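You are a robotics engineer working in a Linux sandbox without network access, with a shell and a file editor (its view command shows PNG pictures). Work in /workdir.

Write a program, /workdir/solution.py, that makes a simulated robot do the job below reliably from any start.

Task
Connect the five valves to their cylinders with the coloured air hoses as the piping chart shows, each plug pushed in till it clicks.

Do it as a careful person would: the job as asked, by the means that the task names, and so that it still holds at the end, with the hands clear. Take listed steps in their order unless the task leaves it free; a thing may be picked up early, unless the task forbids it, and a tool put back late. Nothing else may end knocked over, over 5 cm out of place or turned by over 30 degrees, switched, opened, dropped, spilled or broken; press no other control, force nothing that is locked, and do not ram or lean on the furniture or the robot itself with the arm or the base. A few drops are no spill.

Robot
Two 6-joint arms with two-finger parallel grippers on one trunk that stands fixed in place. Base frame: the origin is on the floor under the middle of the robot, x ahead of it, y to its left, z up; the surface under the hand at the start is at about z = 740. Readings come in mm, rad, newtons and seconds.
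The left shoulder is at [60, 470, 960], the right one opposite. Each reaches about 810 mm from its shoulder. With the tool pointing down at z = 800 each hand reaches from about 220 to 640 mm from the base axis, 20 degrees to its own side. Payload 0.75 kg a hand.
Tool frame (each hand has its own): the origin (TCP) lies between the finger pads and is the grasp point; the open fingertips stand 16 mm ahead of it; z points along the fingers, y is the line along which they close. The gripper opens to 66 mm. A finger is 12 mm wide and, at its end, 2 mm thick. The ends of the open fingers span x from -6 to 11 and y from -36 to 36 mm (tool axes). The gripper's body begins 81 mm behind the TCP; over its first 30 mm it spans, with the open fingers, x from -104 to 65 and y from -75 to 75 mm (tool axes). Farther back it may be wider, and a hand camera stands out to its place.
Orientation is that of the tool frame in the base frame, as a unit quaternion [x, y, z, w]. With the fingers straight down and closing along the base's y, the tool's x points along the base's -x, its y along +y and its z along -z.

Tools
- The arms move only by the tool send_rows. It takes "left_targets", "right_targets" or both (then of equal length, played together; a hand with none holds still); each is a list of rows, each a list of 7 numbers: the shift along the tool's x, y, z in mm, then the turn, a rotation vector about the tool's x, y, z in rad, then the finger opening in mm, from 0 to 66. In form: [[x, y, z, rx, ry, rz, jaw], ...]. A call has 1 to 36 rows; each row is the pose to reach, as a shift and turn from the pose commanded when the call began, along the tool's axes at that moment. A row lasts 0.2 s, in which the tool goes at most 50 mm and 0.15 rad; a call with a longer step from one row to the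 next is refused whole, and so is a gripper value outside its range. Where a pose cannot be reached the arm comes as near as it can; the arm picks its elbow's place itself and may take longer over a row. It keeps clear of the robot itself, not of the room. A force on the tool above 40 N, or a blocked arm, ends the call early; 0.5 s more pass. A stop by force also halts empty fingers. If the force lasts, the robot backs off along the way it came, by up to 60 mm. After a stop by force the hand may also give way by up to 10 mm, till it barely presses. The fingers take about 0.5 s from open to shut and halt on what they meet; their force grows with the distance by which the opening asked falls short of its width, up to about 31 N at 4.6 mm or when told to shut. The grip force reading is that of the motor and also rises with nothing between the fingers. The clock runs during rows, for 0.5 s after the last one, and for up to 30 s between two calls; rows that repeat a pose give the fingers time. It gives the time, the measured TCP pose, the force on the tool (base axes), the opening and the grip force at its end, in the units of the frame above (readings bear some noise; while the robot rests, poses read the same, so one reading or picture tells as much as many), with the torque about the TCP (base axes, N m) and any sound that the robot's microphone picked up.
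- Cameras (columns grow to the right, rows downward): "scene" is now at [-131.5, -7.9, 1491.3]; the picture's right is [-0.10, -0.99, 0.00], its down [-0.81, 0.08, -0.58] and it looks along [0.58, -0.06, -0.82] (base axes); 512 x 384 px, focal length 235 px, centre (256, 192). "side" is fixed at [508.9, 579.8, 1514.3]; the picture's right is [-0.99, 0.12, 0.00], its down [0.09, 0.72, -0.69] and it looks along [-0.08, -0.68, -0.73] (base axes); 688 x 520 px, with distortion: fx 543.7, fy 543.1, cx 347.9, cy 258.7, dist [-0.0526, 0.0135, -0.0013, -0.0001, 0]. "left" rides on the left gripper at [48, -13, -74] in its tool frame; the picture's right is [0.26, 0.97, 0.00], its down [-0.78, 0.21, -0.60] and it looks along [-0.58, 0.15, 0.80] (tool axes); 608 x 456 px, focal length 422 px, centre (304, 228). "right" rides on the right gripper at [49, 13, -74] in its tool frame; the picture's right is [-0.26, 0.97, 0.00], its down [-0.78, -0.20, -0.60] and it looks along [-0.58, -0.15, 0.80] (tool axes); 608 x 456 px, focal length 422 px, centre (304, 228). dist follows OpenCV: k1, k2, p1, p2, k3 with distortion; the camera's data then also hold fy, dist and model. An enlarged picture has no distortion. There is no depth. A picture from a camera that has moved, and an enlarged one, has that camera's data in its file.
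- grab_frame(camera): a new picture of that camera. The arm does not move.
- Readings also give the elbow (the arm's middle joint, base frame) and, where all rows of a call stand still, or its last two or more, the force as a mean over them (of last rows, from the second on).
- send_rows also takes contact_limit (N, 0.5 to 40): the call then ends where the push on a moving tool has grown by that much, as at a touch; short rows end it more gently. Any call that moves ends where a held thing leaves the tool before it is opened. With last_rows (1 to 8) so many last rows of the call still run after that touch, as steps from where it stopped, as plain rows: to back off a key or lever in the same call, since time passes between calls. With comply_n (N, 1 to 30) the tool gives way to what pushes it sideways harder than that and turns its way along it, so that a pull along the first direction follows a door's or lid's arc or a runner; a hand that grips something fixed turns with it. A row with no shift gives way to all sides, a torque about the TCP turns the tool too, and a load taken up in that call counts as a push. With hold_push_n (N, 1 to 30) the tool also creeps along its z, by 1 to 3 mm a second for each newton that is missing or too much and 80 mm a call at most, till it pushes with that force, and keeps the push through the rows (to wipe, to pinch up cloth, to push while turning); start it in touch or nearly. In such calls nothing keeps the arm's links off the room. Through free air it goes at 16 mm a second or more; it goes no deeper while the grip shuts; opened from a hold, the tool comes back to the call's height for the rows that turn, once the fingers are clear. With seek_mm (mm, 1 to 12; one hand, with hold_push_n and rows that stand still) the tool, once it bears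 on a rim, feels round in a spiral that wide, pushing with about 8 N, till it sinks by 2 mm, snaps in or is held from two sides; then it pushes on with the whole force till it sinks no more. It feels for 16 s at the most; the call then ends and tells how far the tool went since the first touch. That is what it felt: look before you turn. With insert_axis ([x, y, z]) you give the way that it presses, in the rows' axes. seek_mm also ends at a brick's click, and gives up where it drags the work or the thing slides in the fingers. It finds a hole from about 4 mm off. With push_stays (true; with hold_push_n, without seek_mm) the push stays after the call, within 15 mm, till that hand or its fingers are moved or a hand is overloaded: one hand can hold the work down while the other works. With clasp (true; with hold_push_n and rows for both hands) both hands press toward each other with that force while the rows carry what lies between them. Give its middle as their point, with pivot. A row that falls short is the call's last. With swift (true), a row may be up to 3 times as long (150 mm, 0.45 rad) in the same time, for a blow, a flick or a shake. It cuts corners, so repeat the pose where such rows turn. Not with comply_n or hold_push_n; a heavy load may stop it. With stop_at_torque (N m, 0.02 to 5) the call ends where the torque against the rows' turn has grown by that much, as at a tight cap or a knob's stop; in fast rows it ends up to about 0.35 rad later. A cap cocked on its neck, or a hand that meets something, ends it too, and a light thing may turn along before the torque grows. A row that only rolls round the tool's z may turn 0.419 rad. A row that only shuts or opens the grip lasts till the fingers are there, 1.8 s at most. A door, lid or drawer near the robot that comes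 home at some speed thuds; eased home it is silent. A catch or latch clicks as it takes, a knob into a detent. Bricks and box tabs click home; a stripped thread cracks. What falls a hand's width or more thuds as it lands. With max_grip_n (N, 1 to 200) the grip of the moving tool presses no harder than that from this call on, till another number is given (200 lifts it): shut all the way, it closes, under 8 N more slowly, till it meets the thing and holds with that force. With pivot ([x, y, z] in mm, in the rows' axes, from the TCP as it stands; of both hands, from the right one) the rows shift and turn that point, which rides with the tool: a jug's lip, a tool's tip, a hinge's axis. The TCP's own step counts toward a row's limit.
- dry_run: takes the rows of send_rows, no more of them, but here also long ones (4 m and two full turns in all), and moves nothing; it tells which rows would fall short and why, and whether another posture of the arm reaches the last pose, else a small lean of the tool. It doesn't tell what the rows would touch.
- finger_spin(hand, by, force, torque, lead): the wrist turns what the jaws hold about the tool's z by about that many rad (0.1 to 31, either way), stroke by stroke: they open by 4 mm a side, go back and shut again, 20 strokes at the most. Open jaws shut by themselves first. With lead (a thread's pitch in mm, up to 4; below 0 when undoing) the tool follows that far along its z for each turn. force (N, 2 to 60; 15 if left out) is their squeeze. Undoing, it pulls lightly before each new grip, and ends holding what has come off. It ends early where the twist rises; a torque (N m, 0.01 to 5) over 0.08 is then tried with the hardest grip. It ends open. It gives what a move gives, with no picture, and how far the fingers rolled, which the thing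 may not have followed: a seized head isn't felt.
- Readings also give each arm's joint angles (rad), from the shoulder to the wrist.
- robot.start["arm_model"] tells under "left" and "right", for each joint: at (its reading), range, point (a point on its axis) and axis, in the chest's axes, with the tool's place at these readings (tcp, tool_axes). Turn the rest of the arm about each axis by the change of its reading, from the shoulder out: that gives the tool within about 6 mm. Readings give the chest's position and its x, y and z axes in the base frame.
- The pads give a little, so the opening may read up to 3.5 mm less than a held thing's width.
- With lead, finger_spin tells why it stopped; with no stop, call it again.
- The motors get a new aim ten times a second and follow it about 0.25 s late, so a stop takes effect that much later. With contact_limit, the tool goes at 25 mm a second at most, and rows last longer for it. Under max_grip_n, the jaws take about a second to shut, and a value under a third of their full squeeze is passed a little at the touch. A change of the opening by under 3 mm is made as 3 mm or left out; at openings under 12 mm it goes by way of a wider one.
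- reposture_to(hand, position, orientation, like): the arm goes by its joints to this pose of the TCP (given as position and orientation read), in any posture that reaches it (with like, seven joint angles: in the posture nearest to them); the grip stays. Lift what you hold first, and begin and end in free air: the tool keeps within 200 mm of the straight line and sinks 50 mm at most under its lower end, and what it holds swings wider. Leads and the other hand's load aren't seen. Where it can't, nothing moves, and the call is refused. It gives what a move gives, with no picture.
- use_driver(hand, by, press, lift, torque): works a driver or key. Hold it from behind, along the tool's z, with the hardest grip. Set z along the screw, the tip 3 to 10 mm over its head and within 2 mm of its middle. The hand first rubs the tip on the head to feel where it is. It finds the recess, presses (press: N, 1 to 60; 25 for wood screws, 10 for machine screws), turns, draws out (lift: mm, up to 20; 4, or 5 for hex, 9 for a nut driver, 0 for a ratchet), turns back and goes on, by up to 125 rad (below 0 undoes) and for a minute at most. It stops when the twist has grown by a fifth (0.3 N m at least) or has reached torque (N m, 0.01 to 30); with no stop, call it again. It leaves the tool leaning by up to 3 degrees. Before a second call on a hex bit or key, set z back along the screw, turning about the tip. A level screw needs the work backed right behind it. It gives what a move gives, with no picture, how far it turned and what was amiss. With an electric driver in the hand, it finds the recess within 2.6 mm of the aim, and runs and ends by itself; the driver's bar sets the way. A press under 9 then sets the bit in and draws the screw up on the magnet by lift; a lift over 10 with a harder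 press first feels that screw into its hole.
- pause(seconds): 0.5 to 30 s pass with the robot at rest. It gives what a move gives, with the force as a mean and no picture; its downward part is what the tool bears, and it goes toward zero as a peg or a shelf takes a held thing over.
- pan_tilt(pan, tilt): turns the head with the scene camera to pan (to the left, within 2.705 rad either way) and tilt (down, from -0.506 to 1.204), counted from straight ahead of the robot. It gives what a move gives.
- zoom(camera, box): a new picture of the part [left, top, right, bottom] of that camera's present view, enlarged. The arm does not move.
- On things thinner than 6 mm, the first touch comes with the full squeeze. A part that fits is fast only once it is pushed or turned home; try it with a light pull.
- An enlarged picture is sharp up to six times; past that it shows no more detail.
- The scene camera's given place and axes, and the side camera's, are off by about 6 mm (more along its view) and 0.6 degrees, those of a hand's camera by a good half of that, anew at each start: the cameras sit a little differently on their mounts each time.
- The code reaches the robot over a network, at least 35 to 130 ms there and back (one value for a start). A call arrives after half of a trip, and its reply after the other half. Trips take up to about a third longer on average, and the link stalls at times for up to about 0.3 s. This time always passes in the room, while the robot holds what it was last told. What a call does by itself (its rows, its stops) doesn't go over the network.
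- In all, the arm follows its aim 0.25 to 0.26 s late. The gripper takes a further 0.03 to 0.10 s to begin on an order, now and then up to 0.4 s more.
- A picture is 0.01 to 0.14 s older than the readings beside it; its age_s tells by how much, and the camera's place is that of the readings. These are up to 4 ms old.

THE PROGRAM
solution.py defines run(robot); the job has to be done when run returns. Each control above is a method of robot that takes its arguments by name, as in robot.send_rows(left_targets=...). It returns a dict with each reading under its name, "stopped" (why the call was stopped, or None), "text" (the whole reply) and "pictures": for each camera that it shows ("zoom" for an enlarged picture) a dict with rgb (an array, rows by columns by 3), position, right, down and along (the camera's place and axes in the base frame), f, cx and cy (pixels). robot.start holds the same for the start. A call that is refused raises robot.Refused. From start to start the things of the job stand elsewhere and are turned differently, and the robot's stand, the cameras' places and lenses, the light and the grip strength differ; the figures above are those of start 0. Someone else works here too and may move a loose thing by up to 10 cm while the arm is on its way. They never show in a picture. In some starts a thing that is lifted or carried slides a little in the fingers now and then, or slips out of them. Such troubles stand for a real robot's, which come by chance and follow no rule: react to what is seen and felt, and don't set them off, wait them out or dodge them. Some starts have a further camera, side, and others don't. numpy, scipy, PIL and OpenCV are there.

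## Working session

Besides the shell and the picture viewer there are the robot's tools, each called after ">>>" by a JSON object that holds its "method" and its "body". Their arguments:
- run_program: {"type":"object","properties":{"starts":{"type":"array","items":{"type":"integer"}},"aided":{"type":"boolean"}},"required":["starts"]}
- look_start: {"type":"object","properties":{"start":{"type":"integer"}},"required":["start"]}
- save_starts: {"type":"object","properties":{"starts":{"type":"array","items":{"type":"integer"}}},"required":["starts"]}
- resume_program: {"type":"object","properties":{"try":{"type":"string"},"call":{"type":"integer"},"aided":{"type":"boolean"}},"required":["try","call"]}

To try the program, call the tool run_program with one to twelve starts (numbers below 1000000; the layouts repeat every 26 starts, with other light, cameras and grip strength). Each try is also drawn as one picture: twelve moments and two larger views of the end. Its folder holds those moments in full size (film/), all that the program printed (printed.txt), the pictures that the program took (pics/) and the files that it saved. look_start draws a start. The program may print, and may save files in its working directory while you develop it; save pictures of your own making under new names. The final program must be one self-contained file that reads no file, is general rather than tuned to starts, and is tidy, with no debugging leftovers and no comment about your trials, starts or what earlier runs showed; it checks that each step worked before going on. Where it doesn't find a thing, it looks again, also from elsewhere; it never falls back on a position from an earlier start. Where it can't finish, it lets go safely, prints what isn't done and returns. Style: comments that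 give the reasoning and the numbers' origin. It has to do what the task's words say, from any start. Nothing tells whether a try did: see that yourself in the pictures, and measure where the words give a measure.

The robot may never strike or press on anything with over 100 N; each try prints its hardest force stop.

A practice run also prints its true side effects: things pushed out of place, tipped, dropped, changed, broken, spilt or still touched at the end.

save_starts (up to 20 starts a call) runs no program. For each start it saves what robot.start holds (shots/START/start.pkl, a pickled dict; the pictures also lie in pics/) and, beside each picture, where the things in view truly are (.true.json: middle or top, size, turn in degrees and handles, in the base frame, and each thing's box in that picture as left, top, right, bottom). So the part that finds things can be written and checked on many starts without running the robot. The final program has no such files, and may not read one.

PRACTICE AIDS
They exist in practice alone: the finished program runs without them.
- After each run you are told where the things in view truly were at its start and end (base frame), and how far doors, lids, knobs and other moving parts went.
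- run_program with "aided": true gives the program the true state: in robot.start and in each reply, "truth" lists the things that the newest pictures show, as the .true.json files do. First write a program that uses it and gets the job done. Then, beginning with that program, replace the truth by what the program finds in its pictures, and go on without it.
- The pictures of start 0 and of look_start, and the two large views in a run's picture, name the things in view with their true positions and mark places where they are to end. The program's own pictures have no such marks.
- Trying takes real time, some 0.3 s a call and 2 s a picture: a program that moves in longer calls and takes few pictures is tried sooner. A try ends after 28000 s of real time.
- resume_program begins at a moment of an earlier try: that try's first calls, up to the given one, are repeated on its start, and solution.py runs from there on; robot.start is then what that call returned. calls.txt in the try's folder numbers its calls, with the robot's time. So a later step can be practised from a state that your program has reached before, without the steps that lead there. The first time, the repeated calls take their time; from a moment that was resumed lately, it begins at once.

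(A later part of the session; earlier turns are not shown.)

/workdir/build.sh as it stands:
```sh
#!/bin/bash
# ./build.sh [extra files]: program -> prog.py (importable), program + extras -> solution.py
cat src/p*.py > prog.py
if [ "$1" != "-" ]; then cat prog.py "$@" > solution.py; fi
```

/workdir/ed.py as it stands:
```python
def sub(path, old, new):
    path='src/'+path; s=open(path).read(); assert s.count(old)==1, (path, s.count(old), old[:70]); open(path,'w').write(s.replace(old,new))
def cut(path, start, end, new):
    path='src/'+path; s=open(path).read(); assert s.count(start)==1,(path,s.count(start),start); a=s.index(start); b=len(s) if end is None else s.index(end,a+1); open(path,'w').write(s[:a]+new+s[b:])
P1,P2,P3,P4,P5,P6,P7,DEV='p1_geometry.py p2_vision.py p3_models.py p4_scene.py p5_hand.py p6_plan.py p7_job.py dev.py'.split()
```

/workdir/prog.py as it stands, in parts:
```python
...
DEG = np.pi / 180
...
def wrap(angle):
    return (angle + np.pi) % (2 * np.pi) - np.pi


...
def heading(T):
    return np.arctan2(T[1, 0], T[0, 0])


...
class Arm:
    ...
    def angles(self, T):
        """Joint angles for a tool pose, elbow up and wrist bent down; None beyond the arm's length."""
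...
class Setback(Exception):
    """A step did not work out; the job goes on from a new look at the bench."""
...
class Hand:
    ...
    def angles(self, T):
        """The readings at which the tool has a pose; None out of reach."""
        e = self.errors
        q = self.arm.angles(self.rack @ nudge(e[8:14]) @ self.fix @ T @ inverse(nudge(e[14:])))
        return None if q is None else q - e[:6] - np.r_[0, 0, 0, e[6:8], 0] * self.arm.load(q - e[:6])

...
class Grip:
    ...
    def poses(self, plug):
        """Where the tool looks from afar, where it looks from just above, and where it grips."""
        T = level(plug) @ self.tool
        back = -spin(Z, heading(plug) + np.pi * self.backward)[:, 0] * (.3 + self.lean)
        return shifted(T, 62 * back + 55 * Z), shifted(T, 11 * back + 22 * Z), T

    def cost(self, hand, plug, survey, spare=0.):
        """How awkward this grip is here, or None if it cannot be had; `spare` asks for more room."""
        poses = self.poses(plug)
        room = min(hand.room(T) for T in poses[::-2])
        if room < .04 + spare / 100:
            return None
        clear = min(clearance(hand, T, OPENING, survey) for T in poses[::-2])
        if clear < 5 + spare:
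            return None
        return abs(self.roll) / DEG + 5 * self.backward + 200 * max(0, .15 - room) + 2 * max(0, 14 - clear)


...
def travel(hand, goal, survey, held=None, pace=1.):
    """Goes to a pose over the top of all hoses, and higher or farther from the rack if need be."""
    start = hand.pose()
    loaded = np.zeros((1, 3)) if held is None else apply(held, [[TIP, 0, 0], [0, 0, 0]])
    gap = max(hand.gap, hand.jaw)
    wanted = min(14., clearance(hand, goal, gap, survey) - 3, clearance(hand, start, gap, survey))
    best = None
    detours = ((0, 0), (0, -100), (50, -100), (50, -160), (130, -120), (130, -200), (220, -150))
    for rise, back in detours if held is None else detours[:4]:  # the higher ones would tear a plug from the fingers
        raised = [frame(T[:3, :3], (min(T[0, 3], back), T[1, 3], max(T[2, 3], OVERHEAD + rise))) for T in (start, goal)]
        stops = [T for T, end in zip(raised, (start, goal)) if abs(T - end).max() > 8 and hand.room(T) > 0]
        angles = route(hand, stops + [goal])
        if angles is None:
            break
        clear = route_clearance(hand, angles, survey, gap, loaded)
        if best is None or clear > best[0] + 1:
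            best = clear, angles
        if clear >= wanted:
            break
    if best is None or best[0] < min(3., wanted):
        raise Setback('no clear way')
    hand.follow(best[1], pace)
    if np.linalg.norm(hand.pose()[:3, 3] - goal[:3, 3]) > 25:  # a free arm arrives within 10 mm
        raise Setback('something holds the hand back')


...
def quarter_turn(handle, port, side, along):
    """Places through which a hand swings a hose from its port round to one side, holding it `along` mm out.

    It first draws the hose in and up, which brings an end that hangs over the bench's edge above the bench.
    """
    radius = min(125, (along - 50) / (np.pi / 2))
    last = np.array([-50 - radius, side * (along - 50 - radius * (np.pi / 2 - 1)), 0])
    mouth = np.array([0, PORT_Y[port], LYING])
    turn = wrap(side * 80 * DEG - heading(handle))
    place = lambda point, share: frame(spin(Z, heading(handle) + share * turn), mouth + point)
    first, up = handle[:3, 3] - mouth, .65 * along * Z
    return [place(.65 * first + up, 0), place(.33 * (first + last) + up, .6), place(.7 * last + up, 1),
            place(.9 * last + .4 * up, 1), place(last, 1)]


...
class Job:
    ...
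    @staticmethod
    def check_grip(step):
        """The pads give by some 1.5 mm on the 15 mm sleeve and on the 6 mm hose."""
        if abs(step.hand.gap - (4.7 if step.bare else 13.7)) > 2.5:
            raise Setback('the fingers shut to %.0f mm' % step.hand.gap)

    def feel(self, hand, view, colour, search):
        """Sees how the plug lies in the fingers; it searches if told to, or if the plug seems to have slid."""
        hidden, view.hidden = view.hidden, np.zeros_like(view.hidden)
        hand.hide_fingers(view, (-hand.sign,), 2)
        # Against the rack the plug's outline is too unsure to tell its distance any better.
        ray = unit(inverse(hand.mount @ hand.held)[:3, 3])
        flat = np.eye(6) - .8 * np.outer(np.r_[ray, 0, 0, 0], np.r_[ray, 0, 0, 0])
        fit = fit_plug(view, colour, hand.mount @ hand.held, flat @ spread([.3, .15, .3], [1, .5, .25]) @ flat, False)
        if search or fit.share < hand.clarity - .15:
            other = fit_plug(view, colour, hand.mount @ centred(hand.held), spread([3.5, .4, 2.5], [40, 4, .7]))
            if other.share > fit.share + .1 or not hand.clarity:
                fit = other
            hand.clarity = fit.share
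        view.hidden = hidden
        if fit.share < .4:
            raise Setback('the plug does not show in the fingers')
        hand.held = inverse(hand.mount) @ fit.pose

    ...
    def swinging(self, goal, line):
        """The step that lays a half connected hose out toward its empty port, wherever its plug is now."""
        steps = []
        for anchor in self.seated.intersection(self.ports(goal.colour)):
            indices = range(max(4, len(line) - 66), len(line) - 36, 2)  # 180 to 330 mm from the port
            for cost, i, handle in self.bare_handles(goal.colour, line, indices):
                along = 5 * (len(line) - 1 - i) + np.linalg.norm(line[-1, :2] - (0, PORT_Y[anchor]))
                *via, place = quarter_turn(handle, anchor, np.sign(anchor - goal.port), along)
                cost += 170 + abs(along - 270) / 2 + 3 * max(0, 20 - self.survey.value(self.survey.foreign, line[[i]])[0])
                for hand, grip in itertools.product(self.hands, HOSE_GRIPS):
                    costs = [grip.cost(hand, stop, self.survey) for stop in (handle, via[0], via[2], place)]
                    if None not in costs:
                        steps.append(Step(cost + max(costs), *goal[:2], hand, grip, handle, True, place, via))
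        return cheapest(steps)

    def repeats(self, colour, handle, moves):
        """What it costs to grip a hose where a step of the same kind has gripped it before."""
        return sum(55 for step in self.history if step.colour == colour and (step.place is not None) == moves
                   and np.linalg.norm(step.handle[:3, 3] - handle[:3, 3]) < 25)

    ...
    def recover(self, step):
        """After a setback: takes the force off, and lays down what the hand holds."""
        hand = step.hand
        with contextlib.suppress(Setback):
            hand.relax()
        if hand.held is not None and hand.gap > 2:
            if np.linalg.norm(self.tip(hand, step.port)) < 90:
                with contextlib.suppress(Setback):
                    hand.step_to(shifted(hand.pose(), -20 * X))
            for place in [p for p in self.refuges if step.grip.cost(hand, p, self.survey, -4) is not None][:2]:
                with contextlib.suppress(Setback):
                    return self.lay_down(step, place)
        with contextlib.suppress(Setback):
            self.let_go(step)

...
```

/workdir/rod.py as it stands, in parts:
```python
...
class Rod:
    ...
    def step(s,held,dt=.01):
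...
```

View /workdir/v/a.png

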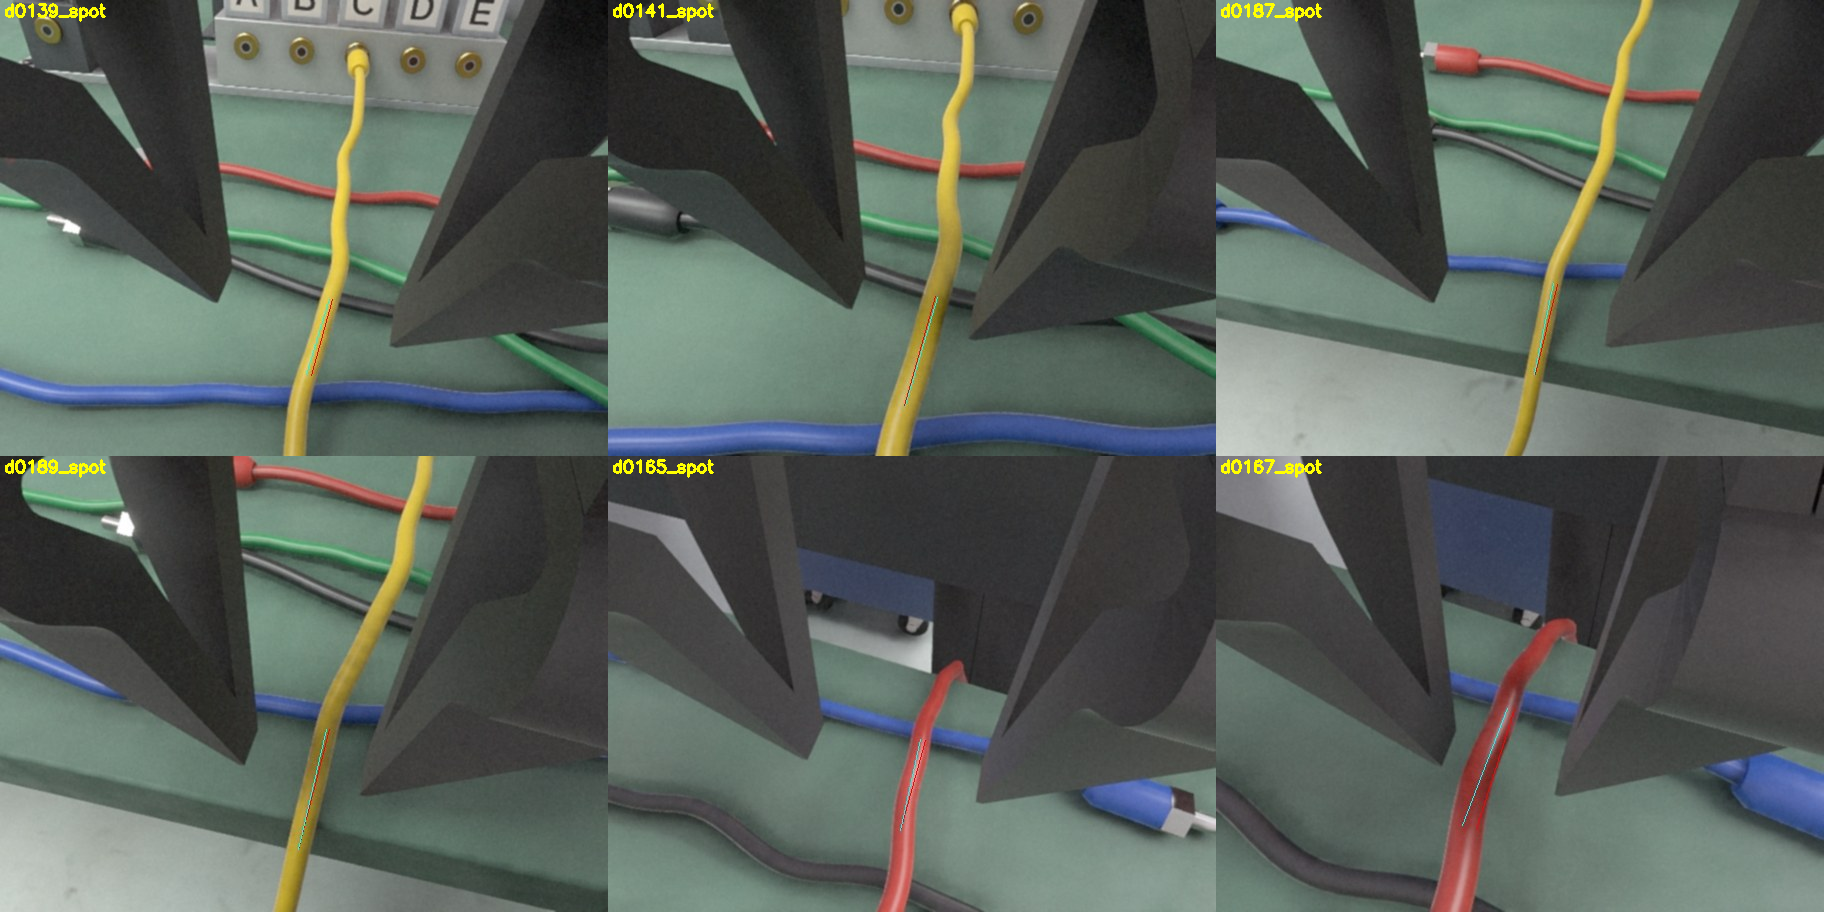

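```bash
cd /workdir && cat > e_b.py <<'E'
from ed import *
sub(P6,"""        poses = self.poses(plug)
        room = min(hand.room(T) for T in poses[::-2])
        if room < .04 + spare / 100:
            return None
""","""        poses, facing = self.poses(plug), wrap(heading(plug) + np.pi * self.backward)
        q = hand.angles(poses[2])
        room = min(hand.arm.room(q), hand.room(poses[0]))
        # The last joint follows the waist and the heading. Past its end it would have to unwind and kink the hose.
        if room < .04 + spare / 100 or abs(facing) > 140 * DEG or abs(q[5] - q[0] - hand.sign * facing) > np.pi:
            return None
""")
sub(P6,"""        if angles is None:
            break
""","""        if angles is None or held is not None and abs(np.diff([hand.q] + angles, axis=0)).max() > np.pi:
            break
""")
sub(P6,"side * 80 * DEG - heading(handle)","side * 102 * DEG - heading(handle)")
sub(P7,"for stop in (handle, via[0], via[2], place)]","for stop in (handle, *via[:3], place)]")
cut(P7,"    def check_grip(step):","    def feel(",'''    def check_grip(step):
        """The pads give by some 1.5 mm on the 15 mm sleeve. A hose that rests on others sits higher, where they part."""
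        least, most = (.6, 7.2) if step.bare else (11.2, 16.2)
        if not least < step.hand.gap < most:
            raise Setback('the fingers shut to %.0f mm' % step.hand.gap)

''')
sub(P7,"if hand.held is not None and hand.gap > 2:","if hand.held is not None and hand.gap > .6:")
sub(P7,"return sum(55 for step","return sum(80 for step")
E
python3 e_b.py && ./build.sh src/dev.py && python3 t13.py runs/027_start21 249 | tail -1;  python3 t13.py runs/027_start1 270 | tail -1; python3 t13.py runs/027_start16 141 | tail -1; python3 t13.py runs/026_start7 | cut -c1-120
```

```text
249 green LANE 4 right cost -21 [-261. -141.] -176 lean 0 roll 0 back BARE -> [-175. -225.] -102 SWING 1.5s
270 red LANE 1 left cost -24 [-276.  119.] 174 lean 0 roll 0 back BARE -> [-175.  235.] 102 SWING 1.6s
141 red LANE 1 left cost -9 [-244.   68.] -172 lean 0 roll 0 back BARE -> [-170.  204.] 102 SWING 3.2s
7 green VALVE E right cost 168 [-163. -251.] -88 lean 40 roll 0   far [-150. -424.] 2.6s
31 green VALVE E right cost 169 [-163. -252.] -88 lean 40 roll 0   far [-150. -424.] 2.5s
74 yellow VALVE C right cost -33 [ -42. -152.] -85 lean 20 roll 18   -> [-115. -152.] -85 2.5s
93 yellow VALVE C right cost -70 [-119. -158.] -73 lean 40 roll 0    3.8s
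133 green VALVE E right cost 175 [-164. -252.] -84 lean 40 roll 0   far [-150. -424.] 3.1s
197 green LANE 4 right cost -200 [-215. -413.] -86 lean 40 roll 0    3.3s
237 blue VALVE B right cost 269 [-261. -150.] -94 lean 40 roll 0   far [-150. -298.] 2.7s
307 blue LANE 3 right cost -200 [-236. -281.] -90 lean 40 roll 0    4.1s
347 red VALVE A left cost 303 [-172.   73.] 100 lean 0 roll 0   -> [-141.  233.] 100 2.8s
366 red VALVE A left cost 176 [-140.  236.] 103 lean 40 roll -12   far [-150.  384.] 1.5s
436 red LANE 1 left cost -172 [-196.  405.] 68 lean 40 roll 24    2.4s
454 red LANE 1 left cost -200 [-123.  323.] 51 lean 40 roll 0    0.8s
513 black VALVE D right cost 296 [-212. -132.] -90 lean 40 roll 0   far [-150. -382.] 0.7s
562 black LIFT right cost -192 [-213. -368.] -85 lean 40 roll 0    0.0s
602 None 0.0s
```

```bash
cd /workdir && cat build.sh && wc -l src/*.py && cat sum.sh && ls runs | tail -5
```

```text
#!/bin/bash
# ./build.sh [extra files]: program -> prog.py (importable), program + extras -> solution.py
cat src/p*.py > prog.py
if [ "$1" != "-" ]; then cat prog.py "$@" > solution.py; fi
   122 src/dev.py
   161 src/p1_geometry.py
   197 src/p2_vision.py
   238 src/p3_models.py
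   239 src/p4_scene.py
   246 src/p5_hand.py
   255 src/p6_plan.py
   607 src/p7_job.py
    29 src/x1.py
    17 src/x2.py
  2111 total
#!/bin/bash
# one line per step
python3 - "$@" <<'PY'
import sys,re
for run in sys.argv[1:]:
    print('==',run);cur=''
    for l in open(run+'/dev.txt'):
        m=re.match(r'\[(\d+) \d+s\] +(.*)',l)
        if not m: continue
        n,t=m.groups();t=re.sub(r'(-?\d+)\.\d*',r'\1',t) if 'crowd' not in t else t;t=re.sub(r' +',' ',t).replace('[ ','[').replace(' ]',']')
        if t.startswith('TAKE'):
            if cur: print(cur)
            t=re.sub(r'(-?\d+)\.\d*([ \]])',r'\1\2',t.split('crowd')[0])+'cr'+t.split('crowd')[1]
            cur=n+' '+re.sub(r' pitch \S+| -3[01]\]',lambda m:']' if ']' in m.group() else '',t[5:]).replace('VALVE ','').replace('LANE ','L').replace('lean ','l').replace('roll ','r').replace('yaw ','').replace('left','L').replace('right','R').replace('cost ','c')
        elif t.startswith('LAY'): cur+=' '+re.sub(r' pitch \S+| -3\d\]',lambda m:']' if ']' in m.group() else '',t).replace('yaw ','')
        elif t.startswith('PLUG'): cur+=' PLUG'+(' far'+t.split('far')[1].replace(' -31','') if 'None' not in t else '')
        elif t.startswith('push'): cur+=' +' if 'True' in t else ' x'
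        elif t.startswith('PRINT'): cur+=' !'+t.split(': ',1)[-1][:45]
        elif t.startswith('STOPPED'): cur+=' STOP'
        elif t.startswith('SEATED'): cur+=' OK'
        elif 'heard' in t and 'snap' not in t: cur+=' <'+t[:30]+'>'
    print(cur)
PY
027_start13
027_start16
027_start19
027_start21
027_start24
```

```bash
cd /workdir && cat src/p6_plan.py
```

```text
# ---------------------------------------------------------------- keeping clear, and choosing grips

# Leant this far, the housing on the gripper's back stays in front of the cylinders' heads,
# and the camera looks at the port from just above the plug.
LEAN = 40 * DEG
OVERHEAD = BENCH + 100  # the fingertips then clear the hoses, which arch up to 50 mm from their ports
OPENING = 27.  # leaves 5 mm beside the sleeve, and passes between seated plugs


def skin(xs, ys, zs, pitch=14):
    """Points over a box."""
    axes = [np.linspace(a, b, int(abs(b - a) / pitch) + 2) for a, b in (xs, ys, zs)]
    grid = np.stack(np.meshgrid(*axes, indexing='ij'), -1)
    inner = np.zeros(grid.shape[:3], bool)
    inner[1:-1, 1:-1, 1:-1] = True
    return grid[~inner]


# The gripper in the tool's axes: rail, motor and wrist, housing, camera; and one finger, y from its pad.
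BODY = np.vstack([skin((-28, 28), (-75, 75), (-81, -108)), skin((-32, 32), (-38, 38), (-108, -270), 22),
                  skin((-105, -28), (-22, 22), (-97, -138)), skin((38, 65), (-25, 25), (-72, -98))])
DIGIT = np.vstack([FINGER[:3] + (FINGER[[5, 4, 3]] - FINGER[:3]) * share for share in np.arange(0, 1.1, .25)]
                  + [skin((-24, 28), (0, 36), (-45, -81), 18)])


def gripper_points(gap):
    finger = DIGIT + gap / 2 * Y
    return np.vstack([finger, finger * (1, -1, 1), BODY])


def rack_clearance(points):
    outside = np.maximum(np.maximum(RACK_BOXES[:, 0] - points[:, None], points[:, None] - RACK_BOXES[:, 1]), 0)
    return np.sqrt((outside ** 2).sum(-1).min())


def clearance(hand, T, gap, survey):
    """The gripper's least distance from the rack, from foreign things and from the robot's own base plate."""
    points = apply(T, gripper_points(gap))
    base = apply(hand.rack, points)
    plate = np.maximum(base[:, 0] - 160, base[:, 2] - 840).min()
    near = points[points[:, 0] > -40]
    return min(rack_clearance(near) if len(near) else 40, survey.clearance(points), plate)


def elbow_clearance(hand, q, survey):
    """The elbow's distance from the wall at the bench's right end; the arm is some 100 mm thick there."""
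    return apply(inverse(hand.rack), hand.arm.chain(q)[1][2])[1] - survey.right_end - 50


def level(plug):
    """A plug's frame without its roll."""
    return frame(spin(Z, heading(plug)) @ spin(Y, -np.arcsin(np.clip(plug[2, 0], -1, 1))), plug[:3, 3])


class Grip:
    """A way to hold a plug by its sleeve: the tool's lean and roll, facing the tip or (backward) the hose."""

    def __init__(self, lean, roll, backward=False):
        self.lean, self.roll, self.backward = lean, roll, backward
        # The pads reach past the sleeve's axis until the lower fingertip is at the bench.
        down = np.array([np.sin(lean), 0, np.cos(lean)])
        past = (8 - 7 * abs(np.sin(roll))) / np.cos(roll)
        tip, along = np.array([4.1, 0, 14.5]), np.array([.1, 0, 1])  # the pad's middle line
        touch = tip + along * ((FINGER[:3] @ down).max() - past - tip @ down) / (along @ down)
        R = tool_turn(np.pi * backward, lean, roll)
        self.tool = frame(R, GRIP * X - R @ touch)  # in the plug's frame

    def poses(self, plug):
        """Where the tool looks from afar, where it looks from just above, and where it grips."""
        T = level(plug) @ self.tool
        back = -spin(Z, heading(plug) + np.pi * self.backward)[:, 0] * (.3 + self.lean)
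        return shifted(T, 62 * back + 55 * Z), shifted(T, 11 * back + 22 * Z), T

    def cost(self, hand, plug, survey, spare=0.):
        """How awkward this grip is here, or None if it cannot be had; `spare` asks for more room."""
        poses, facing = self.poses(plug), wrap(heading(plug) + np.pi * self.backward)
        q = hand.angles(poses[2])
        room = min(hand.arm.room(q), hand.room(poses[0]))
        # The last joint follows the waist and the heading. Past its end it would have to unwind and kink the hose.
        if room < .04 + spare / 100 or abs(facing) > 140 * DEG or abs(q[5] - q[0] - hand.sign * facing) > np.pi:
            return None
        clear = min(clearance(hand, T, OPENING, survey) for T in poses[::-2])
        if clear < 5 + spare:
            return None
        return abs(self.roll) / DEG + 5 * self.backward + 200 * max(0, .15 - room) + 2 * max(0, 14 - clear)


PLUGGING_GRIPS = [Grip(LEAN, roll * DEG) for roll in (0, -12, 12, -24, 24)]
MOVING_GRIPS = [Grip(lean * DEG, roll * DEG, backward) for roll in (0, -18, 18, -36, 36)
                for backward in (False, True) for lean in (20, 40, 0)]
# A bare hose is only 6 mm high, so both fingertips have to come down flat on the bench.
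HOSE_GRIPS = [Grip(lean * DEG, 0, backward) for lean in (0, 15) for backward in (False, True)]


def best_grip(grips, hand, plug, survey, spare=0.):
    """(cost, grip), or None."""
    best = None
    for grip in grips:
        cost = grip.cost(hand, plug, survey, spare)
        if cost is not None and (best is None or cost < best[0]):
            best = cost, grip
            if cost < 6:
                break
    return best


def unrolled(held):
    """A held plug's frame (in the tool's) rolled so that its y lies along the tool's."""
    z = unit(np.cross(held[:3, 0], Y))
    return frame(np.c_[held[:3, 0], np.cross(z, held[:3, 0]), z], held[:3, 3])


def centred(held):
    """A held plug's frame as the pads leave it: midway between them, and parallel to them."""
    axis = unit(held[:3, 0] * (1, 0, 1))
    return frame(np.c_[axis, Y, np.cross(axis, Y)], held[:3, 3] * (1, 0, 1))


def offering(held, tip, roll):
    """The tool's pose that holds the plug along X with its tip at a point."""
    return frame(spin(X, roll), np.asarray(tip) - TIP * X) @ inverse(unrolled(held))


def port_roll(hand, held, port):
    """(cost, roll): the least roll about the port's axis at which the arm can push a held plug home."""
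    best = None
    for roll in np.array([0, -8, 8, -16, 16, -24, 24, -32, 32]) * DEG:
        first, home = (offering(held, (x, PORT_Y[port], 0), roll) for x in (-55, 14))
        room = min(hand.room(first), hand.room(home))
        clear = rack_clearance(apply(home, gripper_points(OPENING)))
        if room > .04 and clear > 2:
            cost = abs(roll) / DEG + 300 * max(0, .16 - room) + 3 * max(0, 10 - clear)
            best = min(best or (cost, roll), (cost, roll))
    return best


def route(hand, waypoints):
    """Joint angles along straight lines through poses, bending the line where it is hard to follow."""
    angles, start = [], hand.pose()
    for goal in waypoints:
        way = numbers(inverse(start) @ goal)
        count = int(max(np.linalg.norm(way[:3]) / 75, np.linalg.norm(way[3:]) / .35)) + 1
        line = [hand.angles(between(start, goal, (i + 1) / count)) for i in range(count)]
        if hand.arm.room(line[-1]) < -.02:
            return None
        angles += [q for q in line[:-1] if hand.arm.room(q) > .08] + line[-1:]
        start = goal
    return angles


def route_clearance(hand, angles, survey, gap, loaded):
    """The least clearance on the way, leaving out the first 15 mm, where the tool is known to be free."""
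    least, last, start = 99., hand.q, hand.pose()[:3, 3]
    for q in angles:
        count = int(abs(q - last).max() / .07) + 1
        for i in range(count):
            now = last + (q - last) * (i + 1) / count
            T = hand.pose(now)
            if np.linalg.norm(T[:3, 3] - start) > 15:
                points = apply(T, np.vstack([gripper_points(gap)[::3], loaded]))
                least = min(least, clearance(hand, T, gap, survey), points[:, 2].min() - BENCH - 10,
                            rack_clearance(points[-len(loaded):]), elbow_clearance(hand, now, survey))
        last = q
    return least


def travel(hand, goal, survey, held=None, pace=1.):
    """Goes to a pose over the top of all hoses, and higher or farther from the rack if need be."""
    start = hand.pose()
    loaded = np.zeros((1, 3)) if held is None else apply(held, [[TIP, 0, 0], [0, 0, 0]])
    gap = max(hand.gap, hand.jaw)
    wanted = min(14., clearance(hand, goal, gap, survey) - 3, clearance(hand, start, gap, survey))
    best = None
    detours = ((0, 0), (0, -100), (50, -100), (50, -160), (130, -120), (130, -200), (220, -150))
    for rise, back in detours if held is None else detours[:4]:  # the higher ones would tear a plug from the fingers
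        raised = [frame(T[:3, :3], (min(T[0, 3], back), T[1, 3], max(T[2, 3], OVERHEAD + rise))) for T in (start, goal)]
        stops = [T for T, end in zip(raised, (start, goal)) if abs(T - end).max() > 8 and hand.room(T) > 0]
        angles = route(hand, stops + [goal])
        if angles is None or held is not None and abs(np.diff([hand.q] + angles, axis=0)).max() > np.pi:
            break
        clear = route_clearance(hand, angles, survey, gap, loaded)
        if best is None or clear > best[0] + 1:
            best = clear, angles
        if clear >= wanted:
            break
    if best is None or best[0] < min(3., wanted):
        raise Setback('no clear way')
    hand.follow(best[1], pace)
    if np.linalg.norm(hand.pose()[:3, 3] - goal[:3, 3]) > 25:  # a free arm arrives within 10 mm
        raise Setback('something holds the hand back')


# ---------------------------------------------------------------- carrying a loose hose
# A stage is a place for the held plug: x, y, height over the bench, heading and dip in degrees.
# A hose is stiff. It leaves the plug straight, and its other end hangs some 120 mm behind and 390 mm lower.

HANG = 490.  # from this height the other end clears all that lies on the bench
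# Where a hose can end that makes a quarter turn from its port: how awkward it is, x, and how far to the side.
FAR_PLACES = ((0, -150, 340), (8, -185, 335), (8, -125, 345), (12, -150, 300), (25, -130, 270))
PLAIN_HOLD = inverse(PLUGGING_GRIPS[0].tool)


def carrying(held, stage):
    x, y, height, yaw, dip = stage
    return frame(spin(Z, yaw * DEG) @ spin(Y, dip * DEG), (x, y, BENCH + height)) @ inverse(unrolled(held))


def can_carry(hand, held, stage, survey):
    q = hand.angles(carrying(held, stage))
    return hand.arm.room(q) > .1 and elbow_clearance(hand, q, survey) > 14


def lowering(hand, held, port, far, survey):
    """The stages that set a hanging hose's other end down at `far` and lay it from there toward a port, or None.

    The plug points along the bench until the hose lies, for the bench is shallower than a hose is long.
    """
    s, y, stages = hand.sign, PORT_Y[port], []
    for stage in ((far[0] + 17, far[1] - s * 120, HANG, -s * 82, 0), (far[0] + 17, far[1] - s * 120, 415, -s * 82, 0),
                  (far[0] * .7, far[1] - s * 330, 268, -s * 67, 10),
                  (-80, y + s * max(s * (far[1] - y) - 370, -60), 156, -s * 32, 10)):
        # An arm at full stretch stays a little to its own side, and lower for that.
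        nearby = (stage + k * np.array([0, s * 15, -8, 0, 0]) for k in range(1 if stage[2] > 400 else 5))
        stages.append(next((near for near in nearby if can_carry(hand, held, near, survey)), None))
    return None if any(stage is None for stage in stages) else stages


def hoisting(hand, held, plug, top, survey):
    """The stages that draw a hose up along its own line, which shifts no other, and turn it in the air to `top`."""
    s, (x, y, _) = hand.sign, apply(plug, 200 * X)
    drawn = np.array([np.clip(x, -185, -100), s * min(s * y, 460), 150, heading(plug) / DEG, 0])
    above = np.r_[drawn[:2], HANG, drawn[3:]]
    up = next((stage for stage in np.linspace(above, top, 26) if can_carry(hand, held, stage, survey)), top)
    stages = [drawn, up] if can_carry(hand, held, drawn, survey) else [up]
    if s * up[3] > 0:  # the hose swings round behind the plug, so it turns near the rack
        halfway = up + (top - up) * up[3] / (up[3] - top[3])
        stages.append(np.r_[-90, halfway[1:]])
    return stages + [top]


def quarter_turn(handle, port, side, along):
    """Places through which a hand swings a hose from its port round to one side, holding it `along` mm out.

    It first draws the hose in and up, which brings an end that hangs over the bench's edge above the bench.
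    """
    radius = min(125, (along - 50) / (np.pi / 2))
    last = np.array([-50 - radius, side * (along - 50 - radius * (np.pi / 2 - 1)), 0])
    mouth = np.array([0, PORT_Y[port], LYING])
    turn = wrap(side * 102 * DEG - heading(handle))
    place = lambda point, share: frame(spin(Z, heading(handle) + share * turn), mouth + point)
    first, up = handle[:3, 3] - mouth, .65 * along * Z
    return [place(.65 * first + up, 0), place(.33 * (first + last) + up, .6), place(.7 * last + up, 1),
            place(.9 * last + .4 * up, 1), place(last, 1)]
```

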